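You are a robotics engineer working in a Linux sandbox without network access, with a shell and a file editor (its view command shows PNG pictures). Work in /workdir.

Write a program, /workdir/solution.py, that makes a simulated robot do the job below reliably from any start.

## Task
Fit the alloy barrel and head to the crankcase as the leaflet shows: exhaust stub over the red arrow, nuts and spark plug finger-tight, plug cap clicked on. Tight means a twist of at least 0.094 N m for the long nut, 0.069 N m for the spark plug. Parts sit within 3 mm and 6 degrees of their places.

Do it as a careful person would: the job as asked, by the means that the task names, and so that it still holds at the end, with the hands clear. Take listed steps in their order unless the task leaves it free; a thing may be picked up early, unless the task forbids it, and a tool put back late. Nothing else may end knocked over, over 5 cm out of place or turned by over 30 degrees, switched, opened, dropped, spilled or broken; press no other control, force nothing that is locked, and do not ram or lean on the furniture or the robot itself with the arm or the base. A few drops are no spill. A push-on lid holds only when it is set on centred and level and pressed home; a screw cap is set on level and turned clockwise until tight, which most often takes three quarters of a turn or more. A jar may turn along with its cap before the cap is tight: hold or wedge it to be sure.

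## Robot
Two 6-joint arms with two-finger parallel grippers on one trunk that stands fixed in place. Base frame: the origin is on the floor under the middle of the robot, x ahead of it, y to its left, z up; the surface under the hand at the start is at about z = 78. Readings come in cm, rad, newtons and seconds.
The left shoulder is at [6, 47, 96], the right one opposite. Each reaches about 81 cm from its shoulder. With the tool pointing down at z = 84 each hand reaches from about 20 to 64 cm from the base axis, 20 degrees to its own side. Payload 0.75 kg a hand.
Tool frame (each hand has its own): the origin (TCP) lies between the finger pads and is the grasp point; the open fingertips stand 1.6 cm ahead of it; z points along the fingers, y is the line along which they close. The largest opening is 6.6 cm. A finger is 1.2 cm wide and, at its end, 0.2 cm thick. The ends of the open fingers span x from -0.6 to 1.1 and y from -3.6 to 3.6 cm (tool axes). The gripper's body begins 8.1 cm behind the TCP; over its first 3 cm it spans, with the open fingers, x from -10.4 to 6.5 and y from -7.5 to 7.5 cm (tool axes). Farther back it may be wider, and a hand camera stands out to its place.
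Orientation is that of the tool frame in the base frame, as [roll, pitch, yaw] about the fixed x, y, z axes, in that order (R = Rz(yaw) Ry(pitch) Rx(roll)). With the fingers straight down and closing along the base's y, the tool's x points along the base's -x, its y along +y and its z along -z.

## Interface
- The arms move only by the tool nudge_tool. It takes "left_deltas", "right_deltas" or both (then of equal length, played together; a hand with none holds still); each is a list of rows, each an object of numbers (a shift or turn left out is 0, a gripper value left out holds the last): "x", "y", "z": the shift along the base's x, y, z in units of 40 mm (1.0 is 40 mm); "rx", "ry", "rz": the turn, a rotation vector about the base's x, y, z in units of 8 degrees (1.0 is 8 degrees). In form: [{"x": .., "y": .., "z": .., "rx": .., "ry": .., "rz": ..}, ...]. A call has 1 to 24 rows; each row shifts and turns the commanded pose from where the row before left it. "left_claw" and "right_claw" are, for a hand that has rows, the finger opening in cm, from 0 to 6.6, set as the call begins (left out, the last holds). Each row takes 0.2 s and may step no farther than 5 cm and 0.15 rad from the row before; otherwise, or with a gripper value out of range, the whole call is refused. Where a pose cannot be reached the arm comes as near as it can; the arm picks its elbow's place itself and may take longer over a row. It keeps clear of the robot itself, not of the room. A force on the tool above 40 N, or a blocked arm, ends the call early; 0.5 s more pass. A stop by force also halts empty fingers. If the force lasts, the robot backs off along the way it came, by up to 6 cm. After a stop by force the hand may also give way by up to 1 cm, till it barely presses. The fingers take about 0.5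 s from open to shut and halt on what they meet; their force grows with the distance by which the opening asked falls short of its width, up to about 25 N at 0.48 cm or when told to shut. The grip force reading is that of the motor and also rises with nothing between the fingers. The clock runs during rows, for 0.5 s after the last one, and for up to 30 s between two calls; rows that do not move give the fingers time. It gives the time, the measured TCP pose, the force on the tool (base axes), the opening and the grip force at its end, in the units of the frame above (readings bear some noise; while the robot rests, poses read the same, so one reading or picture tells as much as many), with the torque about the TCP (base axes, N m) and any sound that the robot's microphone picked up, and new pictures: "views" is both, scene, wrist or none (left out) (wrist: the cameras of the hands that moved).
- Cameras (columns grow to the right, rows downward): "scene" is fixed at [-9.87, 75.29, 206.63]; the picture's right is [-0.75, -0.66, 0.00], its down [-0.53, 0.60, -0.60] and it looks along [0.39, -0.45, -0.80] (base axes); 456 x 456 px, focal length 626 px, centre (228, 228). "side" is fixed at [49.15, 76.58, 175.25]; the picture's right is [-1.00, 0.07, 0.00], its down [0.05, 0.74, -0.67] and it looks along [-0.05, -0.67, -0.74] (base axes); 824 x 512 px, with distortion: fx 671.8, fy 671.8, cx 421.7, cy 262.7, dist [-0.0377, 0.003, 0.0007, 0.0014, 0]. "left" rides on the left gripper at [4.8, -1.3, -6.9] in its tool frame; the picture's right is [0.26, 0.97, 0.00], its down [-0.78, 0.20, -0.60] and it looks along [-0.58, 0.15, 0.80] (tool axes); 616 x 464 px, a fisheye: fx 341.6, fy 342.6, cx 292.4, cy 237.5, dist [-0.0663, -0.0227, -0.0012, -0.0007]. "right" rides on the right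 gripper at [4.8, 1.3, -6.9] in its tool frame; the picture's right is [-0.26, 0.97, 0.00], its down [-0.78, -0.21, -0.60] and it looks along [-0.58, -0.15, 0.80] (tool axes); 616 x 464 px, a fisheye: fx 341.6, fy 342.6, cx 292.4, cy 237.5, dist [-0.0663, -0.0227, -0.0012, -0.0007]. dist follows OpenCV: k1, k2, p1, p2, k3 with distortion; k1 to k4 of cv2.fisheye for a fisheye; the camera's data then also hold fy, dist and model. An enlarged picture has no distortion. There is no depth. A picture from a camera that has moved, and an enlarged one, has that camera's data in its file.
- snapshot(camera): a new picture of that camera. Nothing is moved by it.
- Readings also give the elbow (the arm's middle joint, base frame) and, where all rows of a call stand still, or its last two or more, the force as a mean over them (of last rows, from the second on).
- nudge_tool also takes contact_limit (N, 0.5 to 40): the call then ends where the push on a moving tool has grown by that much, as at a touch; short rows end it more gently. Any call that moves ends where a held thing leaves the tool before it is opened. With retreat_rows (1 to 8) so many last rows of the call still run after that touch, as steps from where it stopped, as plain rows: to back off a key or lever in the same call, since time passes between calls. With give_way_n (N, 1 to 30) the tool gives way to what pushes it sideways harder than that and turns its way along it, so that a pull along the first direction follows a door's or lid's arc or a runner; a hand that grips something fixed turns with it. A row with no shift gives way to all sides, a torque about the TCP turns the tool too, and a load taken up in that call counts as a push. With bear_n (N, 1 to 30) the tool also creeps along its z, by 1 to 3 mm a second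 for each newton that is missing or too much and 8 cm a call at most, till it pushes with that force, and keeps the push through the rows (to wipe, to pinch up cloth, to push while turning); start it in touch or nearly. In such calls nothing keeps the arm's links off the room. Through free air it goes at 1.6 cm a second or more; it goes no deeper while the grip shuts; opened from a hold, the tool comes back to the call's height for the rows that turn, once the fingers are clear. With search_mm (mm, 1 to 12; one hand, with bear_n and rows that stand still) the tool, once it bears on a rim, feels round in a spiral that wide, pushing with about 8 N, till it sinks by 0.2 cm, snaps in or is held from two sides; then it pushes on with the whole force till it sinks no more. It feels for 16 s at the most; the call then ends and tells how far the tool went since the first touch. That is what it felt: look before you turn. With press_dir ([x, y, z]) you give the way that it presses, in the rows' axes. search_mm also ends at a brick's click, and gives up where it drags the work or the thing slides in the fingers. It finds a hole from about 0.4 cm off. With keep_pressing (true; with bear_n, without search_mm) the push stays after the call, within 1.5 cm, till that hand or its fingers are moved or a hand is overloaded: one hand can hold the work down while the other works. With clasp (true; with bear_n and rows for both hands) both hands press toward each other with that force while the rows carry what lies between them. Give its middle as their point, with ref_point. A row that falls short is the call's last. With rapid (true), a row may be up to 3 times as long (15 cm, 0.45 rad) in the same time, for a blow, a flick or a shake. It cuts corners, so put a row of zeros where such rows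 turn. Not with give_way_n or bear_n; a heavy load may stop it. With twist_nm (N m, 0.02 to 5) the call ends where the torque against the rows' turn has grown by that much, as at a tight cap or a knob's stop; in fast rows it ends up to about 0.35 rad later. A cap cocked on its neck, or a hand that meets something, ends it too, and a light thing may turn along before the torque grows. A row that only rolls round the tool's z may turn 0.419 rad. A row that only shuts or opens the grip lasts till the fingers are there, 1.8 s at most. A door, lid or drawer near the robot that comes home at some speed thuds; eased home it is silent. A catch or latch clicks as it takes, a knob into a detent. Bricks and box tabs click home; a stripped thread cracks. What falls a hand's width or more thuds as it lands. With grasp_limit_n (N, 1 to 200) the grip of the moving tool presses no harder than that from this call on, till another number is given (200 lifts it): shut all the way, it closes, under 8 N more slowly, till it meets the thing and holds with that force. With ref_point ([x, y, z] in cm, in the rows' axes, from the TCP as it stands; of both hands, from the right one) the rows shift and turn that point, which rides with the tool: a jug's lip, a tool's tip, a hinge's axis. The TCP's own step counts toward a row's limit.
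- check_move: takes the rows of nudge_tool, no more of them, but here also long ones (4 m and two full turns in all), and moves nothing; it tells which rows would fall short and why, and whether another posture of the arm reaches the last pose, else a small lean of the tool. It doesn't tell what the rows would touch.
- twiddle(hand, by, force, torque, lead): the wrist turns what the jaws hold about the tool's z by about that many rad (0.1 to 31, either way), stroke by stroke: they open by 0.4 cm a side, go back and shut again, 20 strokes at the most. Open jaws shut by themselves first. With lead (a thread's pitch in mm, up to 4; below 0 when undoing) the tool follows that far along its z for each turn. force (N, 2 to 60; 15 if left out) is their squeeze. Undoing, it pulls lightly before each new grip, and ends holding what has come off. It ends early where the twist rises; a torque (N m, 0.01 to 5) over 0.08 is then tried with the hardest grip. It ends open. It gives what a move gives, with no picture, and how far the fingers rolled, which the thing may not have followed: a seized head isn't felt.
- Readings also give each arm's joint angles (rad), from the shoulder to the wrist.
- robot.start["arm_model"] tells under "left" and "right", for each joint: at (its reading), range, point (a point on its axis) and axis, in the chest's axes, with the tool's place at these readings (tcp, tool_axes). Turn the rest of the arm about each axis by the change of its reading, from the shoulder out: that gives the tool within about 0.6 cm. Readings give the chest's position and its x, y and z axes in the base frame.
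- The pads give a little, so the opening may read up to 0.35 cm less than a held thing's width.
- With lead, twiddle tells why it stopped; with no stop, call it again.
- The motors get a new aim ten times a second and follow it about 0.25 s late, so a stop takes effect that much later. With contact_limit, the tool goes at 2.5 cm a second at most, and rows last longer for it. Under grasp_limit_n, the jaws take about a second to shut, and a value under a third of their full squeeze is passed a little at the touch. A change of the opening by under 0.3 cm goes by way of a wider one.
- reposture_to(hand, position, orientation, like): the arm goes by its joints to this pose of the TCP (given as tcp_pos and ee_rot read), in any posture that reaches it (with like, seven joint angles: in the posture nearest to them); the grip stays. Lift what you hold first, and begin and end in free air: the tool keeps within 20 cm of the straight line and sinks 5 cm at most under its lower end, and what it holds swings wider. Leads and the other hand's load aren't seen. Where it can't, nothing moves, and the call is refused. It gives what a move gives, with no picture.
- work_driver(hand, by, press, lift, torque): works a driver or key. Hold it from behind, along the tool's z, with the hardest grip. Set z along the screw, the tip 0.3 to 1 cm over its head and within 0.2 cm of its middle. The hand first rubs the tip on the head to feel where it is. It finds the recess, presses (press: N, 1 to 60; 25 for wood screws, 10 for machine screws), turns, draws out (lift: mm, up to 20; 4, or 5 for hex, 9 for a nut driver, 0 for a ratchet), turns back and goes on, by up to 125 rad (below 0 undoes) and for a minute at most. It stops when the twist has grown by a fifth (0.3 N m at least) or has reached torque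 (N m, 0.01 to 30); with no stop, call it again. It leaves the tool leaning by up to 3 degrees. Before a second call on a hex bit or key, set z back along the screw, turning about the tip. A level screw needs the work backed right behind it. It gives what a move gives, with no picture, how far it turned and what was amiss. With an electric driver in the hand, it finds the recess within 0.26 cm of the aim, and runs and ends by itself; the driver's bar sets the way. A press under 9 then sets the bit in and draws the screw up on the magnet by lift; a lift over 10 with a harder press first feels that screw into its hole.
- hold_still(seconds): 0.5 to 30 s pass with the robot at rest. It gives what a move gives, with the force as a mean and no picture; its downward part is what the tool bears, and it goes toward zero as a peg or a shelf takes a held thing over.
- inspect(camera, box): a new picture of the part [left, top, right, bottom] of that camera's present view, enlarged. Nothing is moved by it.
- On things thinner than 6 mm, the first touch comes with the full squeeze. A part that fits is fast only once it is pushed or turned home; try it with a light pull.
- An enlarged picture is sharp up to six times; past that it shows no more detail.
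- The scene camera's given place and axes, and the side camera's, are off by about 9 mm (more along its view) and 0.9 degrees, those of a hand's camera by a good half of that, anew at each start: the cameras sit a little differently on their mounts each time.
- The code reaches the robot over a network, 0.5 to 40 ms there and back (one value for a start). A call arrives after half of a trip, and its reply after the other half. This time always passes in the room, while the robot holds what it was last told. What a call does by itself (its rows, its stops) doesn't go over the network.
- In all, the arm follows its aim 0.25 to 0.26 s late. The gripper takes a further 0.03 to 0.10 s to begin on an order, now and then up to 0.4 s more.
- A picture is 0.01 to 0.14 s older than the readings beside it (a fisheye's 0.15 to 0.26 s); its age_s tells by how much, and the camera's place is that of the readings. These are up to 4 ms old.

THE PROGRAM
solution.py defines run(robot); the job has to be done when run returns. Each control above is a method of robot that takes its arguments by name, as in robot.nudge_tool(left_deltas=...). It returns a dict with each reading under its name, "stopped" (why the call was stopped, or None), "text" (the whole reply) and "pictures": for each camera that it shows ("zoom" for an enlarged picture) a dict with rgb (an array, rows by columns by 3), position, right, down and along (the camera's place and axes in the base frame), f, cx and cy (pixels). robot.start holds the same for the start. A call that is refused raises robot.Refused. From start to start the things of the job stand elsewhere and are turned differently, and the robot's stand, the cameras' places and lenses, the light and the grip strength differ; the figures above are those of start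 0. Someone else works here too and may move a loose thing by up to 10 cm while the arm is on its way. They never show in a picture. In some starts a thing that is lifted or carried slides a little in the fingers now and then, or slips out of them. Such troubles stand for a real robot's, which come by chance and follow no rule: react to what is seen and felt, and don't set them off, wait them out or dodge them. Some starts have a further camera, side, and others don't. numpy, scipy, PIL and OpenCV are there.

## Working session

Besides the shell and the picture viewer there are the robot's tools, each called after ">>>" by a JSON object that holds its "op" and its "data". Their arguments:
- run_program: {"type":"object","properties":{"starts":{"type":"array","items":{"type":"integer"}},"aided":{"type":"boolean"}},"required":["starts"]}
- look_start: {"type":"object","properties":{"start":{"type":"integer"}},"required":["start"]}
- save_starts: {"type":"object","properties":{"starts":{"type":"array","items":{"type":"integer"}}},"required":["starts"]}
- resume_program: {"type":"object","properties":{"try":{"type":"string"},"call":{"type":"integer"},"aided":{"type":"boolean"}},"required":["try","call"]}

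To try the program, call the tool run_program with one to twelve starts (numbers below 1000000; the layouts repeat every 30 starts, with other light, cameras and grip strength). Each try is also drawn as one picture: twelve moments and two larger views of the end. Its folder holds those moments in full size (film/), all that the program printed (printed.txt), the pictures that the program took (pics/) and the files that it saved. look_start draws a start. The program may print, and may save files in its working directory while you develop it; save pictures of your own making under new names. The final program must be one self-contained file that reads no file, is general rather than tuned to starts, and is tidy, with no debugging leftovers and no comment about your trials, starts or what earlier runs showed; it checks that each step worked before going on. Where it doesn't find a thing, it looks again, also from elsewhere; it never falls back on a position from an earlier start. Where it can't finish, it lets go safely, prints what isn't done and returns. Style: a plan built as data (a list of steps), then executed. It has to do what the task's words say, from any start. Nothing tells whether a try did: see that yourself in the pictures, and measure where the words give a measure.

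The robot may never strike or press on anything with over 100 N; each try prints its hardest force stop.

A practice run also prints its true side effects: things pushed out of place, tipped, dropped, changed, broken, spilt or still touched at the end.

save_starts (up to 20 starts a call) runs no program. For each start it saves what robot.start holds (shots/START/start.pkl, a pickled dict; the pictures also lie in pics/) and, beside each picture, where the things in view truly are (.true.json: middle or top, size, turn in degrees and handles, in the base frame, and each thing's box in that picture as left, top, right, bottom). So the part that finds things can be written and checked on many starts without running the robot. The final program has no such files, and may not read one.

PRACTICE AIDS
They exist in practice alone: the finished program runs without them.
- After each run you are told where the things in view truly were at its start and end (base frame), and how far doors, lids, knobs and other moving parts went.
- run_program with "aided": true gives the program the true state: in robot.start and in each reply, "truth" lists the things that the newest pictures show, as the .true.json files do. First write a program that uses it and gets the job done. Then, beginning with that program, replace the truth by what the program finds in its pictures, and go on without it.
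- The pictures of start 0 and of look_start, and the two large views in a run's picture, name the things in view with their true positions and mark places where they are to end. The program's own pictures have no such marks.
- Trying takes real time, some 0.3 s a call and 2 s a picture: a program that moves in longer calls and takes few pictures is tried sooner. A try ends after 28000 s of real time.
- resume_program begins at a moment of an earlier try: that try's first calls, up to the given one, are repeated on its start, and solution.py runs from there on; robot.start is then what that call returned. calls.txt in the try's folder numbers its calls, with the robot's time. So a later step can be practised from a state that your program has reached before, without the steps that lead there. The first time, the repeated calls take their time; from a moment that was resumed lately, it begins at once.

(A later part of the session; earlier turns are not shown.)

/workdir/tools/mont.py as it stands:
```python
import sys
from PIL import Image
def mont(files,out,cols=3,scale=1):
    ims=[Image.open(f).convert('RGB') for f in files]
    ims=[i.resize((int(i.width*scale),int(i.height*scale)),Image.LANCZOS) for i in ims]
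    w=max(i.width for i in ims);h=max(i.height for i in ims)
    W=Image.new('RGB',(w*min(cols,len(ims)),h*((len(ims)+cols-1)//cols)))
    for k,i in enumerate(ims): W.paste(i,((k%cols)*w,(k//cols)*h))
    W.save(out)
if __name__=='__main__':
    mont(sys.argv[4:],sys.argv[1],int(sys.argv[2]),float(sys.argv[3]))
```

>>> {"op": "run_program", "data": {"starts": [17,29,7]}}

```text
start 17: the program ran to its end; ended at 38 s after 22 calls; force stops 0; side effects: none; picture: runs/006_start17/film.png
truly, at the start (base frame, cm): crankcase middle [49.0, -6.0, 89.2], turned -90.0 degrees; base gasket middle [36.2, 11.5, 80.1], turned -84.0 degrees; alloy barrel middle [52.9, -25.5, 83.2], turned 33.0 degrees; copper head gasket middle [50.0, 11.0, 80.0], turned -98.0 degrees; cylinder head middle [34.5, -33.4, 80.7], turned 37.0 degrees; long nut middle [43.6, 29.5, 78.7], turned -13.0 degrees; long nut middle [28.3, -20.1, 79.5], turned -124.0 degrees; long nut middle [47.8, 23.5, 80.7], turned -159.0 degrees; long nut middle [39.7, -2.8, 80.7], turned 79.0 degrees; spark plug middle [31.4, 20.7, 82.4], turned -43.0 degrees; plug cap middle [50.7, 30.2, 80.5], turned 52.0 degrees; engine parts board middle [44.0, -6.0, 79.3], turned -90.0 degrees
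truly, at the end (base frame, cm): crankcase middle [45.4, -9.2, 89.7], turned -64.0 degrees; base gasket middle [36.2, 11.4, 80.1], turned -84.0 degrees; alloy barrel middle [52.8, -25.5, 83.2], turned 33.0 degrees; copper head gasket middle [50.0, 10.9, 80.0], turned -98.0 degrees; cylinder head middle [34.5, -33.5, 80.7], turned 37.0 degrees; long nut middle [43.6, 29.5, 78.7], turned -13.0 degrees; long nut middle [28.3, -20.1, 79.5], turned -124.0 degrees; long nut middle [47.8, 23.4, 80.7], turned -159.0 degrees; long nut middle [37.6, -3.6, 79.9], turned 109.0 degrees; spark plug middle [31.4, 20.6, 82.4], turned -43.0 degrees; plug cap middle [50.7, 30.2, 80.5], turned 52.0 degrees; engine parts board middle [44.0, -6.1, 79.3], turned -90.0 degrees; engine leaflet middle [69.1, 17.0, 91.3], turned -90.0 degrees; rusty flat bar middle [81.8, -19.1, 78.5], turned -152.0 degrees
6937.537138462067
 2.2 pos [42.85, -6.06, 105.69] lag [0.15 0.06 0.31] [ 0.7 -0.2 -0.5] F [-5.64 -7.25 -4.18] M [0.01, 0.09, 0.03] w 6.6 0.1  
 3.7 pos [47.33, -6.08, 96.04] lag [ 0.17  0.08 -0.04] [ 0.1  0.3 -0.3] F [1.13 1.13 2.21] M [-0.2, 0.06, -0.04] w 6.6 0.0  
 6.2 pos [48.49, -5.98, 92.51] lag [ 0.31 -0.02 -0.01] [ 0.   0.2 -0.6] F [1.16 1.64 2.65] M [-0.15, 0.12, -0.02] w 6.6 0.1  
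 7.9 pos [48.59, -6.08, 92.44] lag [0.21 0.08 0.06] [ 0.2  0.1 -0.5] F [-0.59 -0.5   3.78] M [-0.39, 0.27, -0.09] w 5.47 32.7  
up 9.4 pos [48.59, -6.08, 92.45] lag [0.21 0.08 0.55] [ 0.2  0.1 -0.4] F [-4.56 -5.41 -3.09] M [-0.04, -0.2, 0.03] w 5.47 32.2  
up 10.9 pos [48.58, -6.09, 92.44] lag [0.22 0.09 1.06] [ 0.4 -0.2 -0.5] F [-3.08 -4.69 -7.23] M [-0.01, -0.24, 0.08] w 5.43 32.3  
up 12.5 pos [48.47, -6.15, 92.46] lag [0.33 0.15 1.54] [ 1.1 -0.8 -0.6] F [ -4.38  -5.27 -10.67] M [-0.14, -0.33, 0.03] w 5.41 30.9  
up 14.0 pos [48.41, -6.23, 92.55] lag [0.39 0.23 1.95] [ 1.3 -1.  -0.7] F [ -3.03  -3.83 -11.83] M [-0.24, -0.32, 0.01] w 5.39 29.4  
up 16.0 pos [48.49, -6.4, 93.04] lag [0.31 0.4  1.96] [ 1.7 -1.2 -0.7] F [-0.5  -0.32 -8.4 ] M [-0.87, -0.03, -0.18] w 5.09 32.6  
up 17.5 pos [48.5, -6.48, 93.15] lag [0.3  0.48 2.35] [ 2.  -1.3 -1.1] F [ -5.09  -7.26 -15.18] M [-0.2, -0.59, 0.15] w 5.02 31.9  
down 21.0 pos [48.74, -6.19, 93.06] lag [ 0.06  0.19 -0.56] [ 0.8  0.5 -2.4] F [ 0.38  0.49 12.88] M [-0.19, 0.41, 0.39] w 5.05 31.5  
side 22.9 pos [48.71, -6.2, 93.1] lag [ 0.09 -0.8  -0.6 ] [-0.4  1.5 -2.9] F [14.1  16.37 11.4 ] M [-1.16, 0.8, -0.07] w 5.03 31.8  
side 24.9 pos [48.49, -6.52, 93.32] lag [ 0.31 -1.48 -0.82] [-1.4  2.1 -2.8] F [16.58 20.2   9.47] M [-0.57, 0.41, -0.03] w 5.03 32.3  
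side 26.8 pos [48.2, -7.0, 93.51] lag [ 0.6  -2.   -1.01] [-2.5  2.  -1.7] F [15.52 20.79 10.39] M [-0.31, 0.57, -0.2] w 5.04 31.9  
side 28.7 pos [47.92, -7.55, 93.8] lag [ 0.88 -2.45 -1.3 ] [-3.1  2.2 -1.6] F [14.36 21.28 11.67] M [-0.19, 0.53, -0.26] w 5.04 31.8  
side 30.6 pos [47.76, -8.29, 94.14] lag [ 1.04 -2.71 -1.64] [-3.6  2.3 -1.3] F [13.63 20.85 12.94] M [-0.03, 0.65, -0.3] w 5.05 31.1  
side 32.5 pos [47.69, -9.01, 94.4] lag [ 1.11 -2.99 -1.9 ] [-4.3  2.4 -0.9] F [12.09 20.59 14.95] M [-0.02, 0.83, -0.36] w 5.04 31.4  
side 34.4 pos [47.7, -9.79, 94.62] lag [ 1.1  -3.21 -2.12] [-4.9  2.5 -0.3] F [11.64 20.12 15.59] M [0.22, 0.89, -0.43] w 4.98 30.0  
6996.122046470642

start 29: the program ran to its end; ended at 38 s after 22 calls; force stops 1, the hardest at 40 N; side effects: none; picture: runs/006_start29/film.png
truly, at the start (base frame, cm): crankcase middle [49.0, -6.0, 89.2], turned -90.0 degrees; base gasket middle [36.2, 11.5, 80.1], turned -84.0 degrees; alloy barrel middle [55.7, -28.1, 83.2], turned 59.0 degrees; copper head gasket middle [50.0, 11.0, 80.0], turned -98.0 degrees; cylinder head middle [35.1, -34.4, 80.7], turned 112.0 degrees; long nut middle [33.7, -11.7, 80.7], turned -169.0 degrees; long nut middle [49.7, 27.6, 79.5], turned -103.0 degrees; long nut middle [27.5, 3.1, 79.5], turned 37.0 degrees; long nut middle [28.3, 14.7, 79.5], turned 35.0 degrees; spark plug middle [37.9, 24.0, 82.4], turned 170.0 degrees; plug cap middle [53.7, 27.8, 80.5], turned 120.0 degrees; engine parts board middle [44.0, -6.0, 79.3], turned -90.0 degrees; engine leaflet middle [69.0, 16.9, 91.3], turned -91.0 degrees
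truly, at the end (base frame, cm): crankcase middle [48.0, -10.8, 89.2], turned -61.0 degrees; base gasket middle [36.2, 11.4, 80.1], turned -84.0 degrees; alloy barrel middle [55.7, -28.1, 83.2], turned 59.0 degrees; copper head gasket middle [50.0, 10.9, 80.0], turned -98.0 degrees; cylinder head middle [35.1, -34.5, 80.7], turned 112.0 degrees; long nut middle [33.7, -11.8, 80.7], turned -169.0 degrees; long nut middle [49.7, 27.6, 79.5], turned -103.0 degrees; long nut middle [27.5, 3.1, 79.5], turned 37.0 degrees; long nut middle [28.3, 14.7, 79.5], turned 35.0 degrees; spark plug middle [37.9, 23.9, 82.4], turned 170.0 degrees; plug cap middle [53.7, 27.8, 80.5], turned 120.0 degrees; engine parts board middle [44.0, -6.1, 79.3], turned -90.0 degrees; engine leaflet middle [69.0, 16.9, 91.3], turned -91.0 degrees
he stop); the commanded pose is now the measured one
 3.1 pos [45.69, -5.46, 97.85] lag [0. 0. 0.] [0. 0. 0.] F [-20.84  -9.37  26.68] M [0.1, -0.01, 0.03] w 6.59 0.1 stopped in row 5 (right hand): the force on the tool passed its limit at 40 N (the readings are from after the stop); the commanded pose is now the measured one 
 6.6 pos [45.99, -3.8, 94.73] lag [ 2.81 -2.2  -2.23] [-1.8  0.2 -0.5] F [-16.54  -6.47   7.61] M [-0.49, -0.27, -0.73] w 6.59 0.1  
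 8.5 pos [46.73, -3.8, 94.26] lag [ 2.07 -2.2  -1.76] [-1.5  0.9 -2.9] F [-6.36  1.35  2.51] M [-0.06, -0.03, 0.0] w 0.63 24.3  
up 10.1 pos [46.74, -3.89, 94.34] lag [ 2.06 -2.11 -1.34] [-1.   0.7 -3.1] F [-5.39  0.97 -3.19] M [-0.06, -0.14, 0.01] w 0.62 23.9  
up 11.6 pos [46.74, -4.07, 94.48] lag [ 2.06 -1.93 -0.98] [-0.5  0.3 -3.1] F [-7.27 -1.42 -5.95] M [-0.14, -0.19, 0.05] w 0.59 23.8  
up 13.1 pos [46.76, -4.24, 94.65] lag [ 2.04 -1.76 -0.65] [ 0.  -0.1 -2.9] F [-8.73 -3.5  -7.75] M [-0.18, -0.19, 0.04] w 0.56 24.5  
up 14.6 pos [46.76, -4.45, 94.76] lag [ 2.04 -1.55 -0.26] [ 0.4 -0.5 -2.8] F [-9.72 -5.36 -9.52] M [-0.23, -0.19, 0.03] w 0.55 24.7  
up 16.1 pos [46.68, -4.59, 94.8] lag [ 2.12 -1.41  0.2 ] [ 0.7 -0.9 -2.5] F [-10.1   -6.07 -11.8 ] M [-0.15, -0.14, 0.04] w 0.56 23.8  
up 17.6 pos [46.87, -4.84, 95.1] lag [ 1.93 -1.16  0.4 ] [ 1.  -1.2 -2.1] F [-11.99  -8.43 -14.27] M [-0.08, -0.17, 0.02] w 0.55 24.2  
down 21.1 pos [46.89, -3.75, 94.36] lag [ 1.91 -2.25 -1.86] [-1.4  0.8 -3. ] F [ 1.37 11.19  9.55] M [-0.22, 0.28, -0.03] w 0.63 23.9  
side 23.0 pos [46.83, -3.94, 94.45] lag [ 1.97 -3.06 -1.95] [-2.3  1.8 -3.7] F [10.2  21.4   7.87] M [-0.23, 0.09, -0.03] w 0.66 24.2  
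side 24.9 pos [46.41, -4.45, 94.51] lag [ 2.39 -3.55 -2.01] [-2.4  1.8 -4.3] F [ 8.76 22.07  7.01] M [-0.13, 0.03, 0.01] w 0.64 23.8  
side 26.8 pos [45.8, -4.95, 94.36] lag [ 3.   -4.05 -1.86] [-2.1  1.3 -5.2] F [ 5.65 21.09  6.98] M [-0.28, 0.04, -0.03] w 0.62 23.9  
side 28.7 pos [45.25, -5.63, 94.26] lag [ 3.55 -4.37 -1.76] [-2.   0.8 -6. ] F [-0.18 18.16  6.61] M [-0.32, 0.0, -0.04] w 0.63 24.0  
side 30.6 pos [45.36, -6.28, 94.68] lag [ 3.44 -4.72 -2.18] [-2.9  1.3 -5.5] F [ 2.92 20.68  7.98] M [-0.13, 0.1, -0.08] w 0.59 24.1  
side 32.5 pos [44.94, -6.94, 94.36] lag [ 3.86 -5.06 -1.86] [-2.6  0.7 -6. ] F [ 1.1  20.77  6.28] M [-0.11, 0.16, -0.07] w 0.64 24.0  
side 34.4 pos [44.92, -8.54, 94.21] lag [ 3.88 -4.46 -1.71] [-1.8  0.1 -5.8] F [-6.28 12.23  3.96] M [-0.21, 0.05, 0.04] w 0.61 24.0  
7007.643985033035

start 7: the program ran to its end; ended at 38 s after 22 calls; force stops 0; side effects: none; picture: runs/006_start7/film.png
truly, at the start (base frame, cm): crankcase middle [49.0, -6.0, 89.2], turned -90.0 degrees; base gasket middle [36.2, 11.5, 80.1], turned -84.0 degrees; alloy barrel middle [60.4, -29.4, 82.5], turned 150.0 degrees; copper head gasket middle [50.0, 11.0, 80.0], turned -98.0 degrees; cylinder head middle [37.0, -21.4, 80.7], turned -97.0 degrees; long nut middle [55.7, -18.0, 80.7], turned 171.0 degrees; long nut middle [59.8, -6.7, 79.5], turned 75.0 degrees; long nut middle [29.0, -12.7, 79.5], turned -14.0 degrees; long nut middle [27.7, -6.9, 79.5], turned 121.0 degrees; spark plug middle [31.1, 24.6, 82.4], turned 77.0 degrees; plug cap middle [35.6, 20.8, 81.7], turned 38.0 degrees; engine parts board middle [44.0, -6.0, 79.3], turned -90.0 degrees
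truly, at the end (base frame, cm): crankcase middle [45.4, -10.4, 89.2], turned -74.0 degrees; base gasket middle [36.2, 11.4, 80.1], turned -84.0 degrees; alloy barrel middle [60.3, -29.4, 82.5], turned 151.0 degrees; copper head gasket middle [50.0, 10.9, 80.0], turned -98.0 degrees; cylinder head middle [36.2, -22.7, 80.7], turned -110.0 degrees; long nut middle [55.7, -18.1, 80.7], turned 171.0 degrees; long nut middle [59.8, -6.7, 79.5], turned 75.0 degrees; long nut middle [29.0, -12.7, 79.5], turned -14.0 degrees; long nut middle [27.7, -6.9, 79.5], turned 121.0 degrees; spark plug middle [31.1, 24.5, 82.4], turned 77.0 degrees; plug cap middle [35.6, 20.7, 81.7], turned 38.0 degrees; engine parts board middle [44.0, -6.1, 79.3], turned -90.0 degrees; engine leaflet middle [67.6, 21.0, 91.3], turned -90.0 degrees; rusty flat bar middle [81.8, -19.1, 78.5], turned -152.0 degrees
6936.599059820175
 2.0 pos [42.67, -6.28, 105.53] lag [0.33 0.28 0.47] [ 0.4 -0.2 -0.2] F [-5.7  -7.44 -3.86] M [0.1, 0.03, 0.05] w 6.57 0.0  
 3.5 pos [47.19, -6.14, 96.03] lag [ 0.31  0.14 -0.03] [ 0.   0.4 -0.3] F [1.08 1.41 2.24] M [-0.17, 0.09, -0.01] w 6.57 0.1  
 6.1 pos [48.54, -6.05, 92.61] lag [ 0.26  0.05 -0.11] [ 0.   0.2 -0.3] F [-0.19  0.4   2.49] M [-0.13, 0.08, -0.05] w 6.57 0.1  
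 7.8 pos [48.57, -5.97, 92.59] lag [ 0.23 -0.03 -0.09] [-0.3  0.3 -0.3] F [-0.25  0.95  5.76] M [0.11, 0.1, 0.02] w 5.34 32.6  
up 9.4 pos [48.55, -5.98, 92.6] lag [ 0.25 -0.02  0.4 ] [-0.3  0.2 -0.3] F [-3.51 -4.5  -3.64] M [0.36, -0.19, 0.14] w 5.33 33.3  
up 10.9 pos [48.53, -6.0, 92.6] lag [0.27 0.   0.9 ] [ 0.  -0.3 -0.3] F [-3.19 -4.64 -8.41] M [0.44, -0.25, 0.13] w 5.33 33.5  
up 12.5 pos [48.52, -6.01, 92.6] lag [0.28 0.01 1.4 ] [ 0.2 -0.5 -0.3] F [-0.72 -2.24 -9.81] M [0.38, -0.32, 0.11] w 5.33 32.9  
up 14.1 pos [48.42, -6.11, 92.6] lag [0.38 0.11 1.9 ] [ 1.  -1.2 -0.4] F [ -5.36  -6.77 -14.71] M [0.28, -0.43, 0.08] w 5.33 33.1  
up 15.6 pos [48.27, -6.24, 92.63] lag [0.53 0.24 2.37] [ 1.5 -1.8 -0.7] F [ -7.01  -8.36 -17.45] M [0.23, -0.47, 0.13] w 5.3 32.5  
up 17.1 pos [48.29, -6.39, 92.81] lag [0.51 0.39 2.69] [ 1.8 -2.  -0.4] F [ -6.92  -8.55 -16.42] M [0.16, -0.46, 0.06] w 5.23 30.5  
down 20.7 pos [48.74, -6.23, 92.82] lag [ 0.06  0.23 -0.32] [ 0.3  0.5 -1.5] F [ 3.91  3.8  10.71] M [-0.23, 0.39, 0.12] w 5.1 32.3  
side 22.7 pos [48.69, -6.22, 92.87] lag [ 0.11 -0.78 -0.37] [-0.7  1.5 -2.2] F [15.55 18.27  8.21] M [-0.77, 0.53, -0.07] w 5.1 32.4  
side 24.6 pos [48.28, -6.47, 93.08] lag [ 0.52 -1.53 -0.58] [-1.7  1.8 -2.1] F [16.25 20.65  8.47] M [-0.48, 0.55, -0.14] w 5.1 32.5  
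side 26.6 pos [47.83, -6.83, 93.26] lag [ 0.97 -2.17 -0.76] [-2.6  1.8 -1.8] F [15.42 21.94  8.65] M [-0.18, 0.57, -0.27] w 5.06 31.9  
side 28.5 pos [47.7, -7.89, 92.98] lag [ 1.1  -2.11 -0.48] [-1.7  1.3 -2.6] F [14.2  20.84  8.01] M [-0.49, 0.66, -0.17] w 5.03 31.8  
side 30.5 pos [47.55, -8.32, 93.17] lag [ 1.25 -2.68 -0.67] [-2.8  1.4 -1.7] F [14.56 22.5   7.15] M [-0.14, 0.56, -0.34] w 5.03 31.3  
side 32.4 pos [47.5, -9.16, 93.13] lag [ 1.3  -2.84 -0.63] [-3.   1.4 -1.5] F [14.53 22.57  6.74] M [-0.08, 0.54, -0.39] w 4.98 28.8  
side 34.4 pos [47.39, -10.11, 93.08] lag [ 1.41 -2.89 -0.58] [-2.6  1.2 -2.1] F [12.79 21.42  7.3 ] M [-0.22, 0.47, -0.3] w 4.98 28.7  
6999.420839309692
```

```bash
cd /workdir; python3 tools/mont.py pics/m.png 3 0.8 $(ls runs/006_start17/pics/*right.png | sed -n '2,4p') $(ls runs/006_start29/pics/*right.png | sed -n '2,4p')
```

```text
(no output)
```

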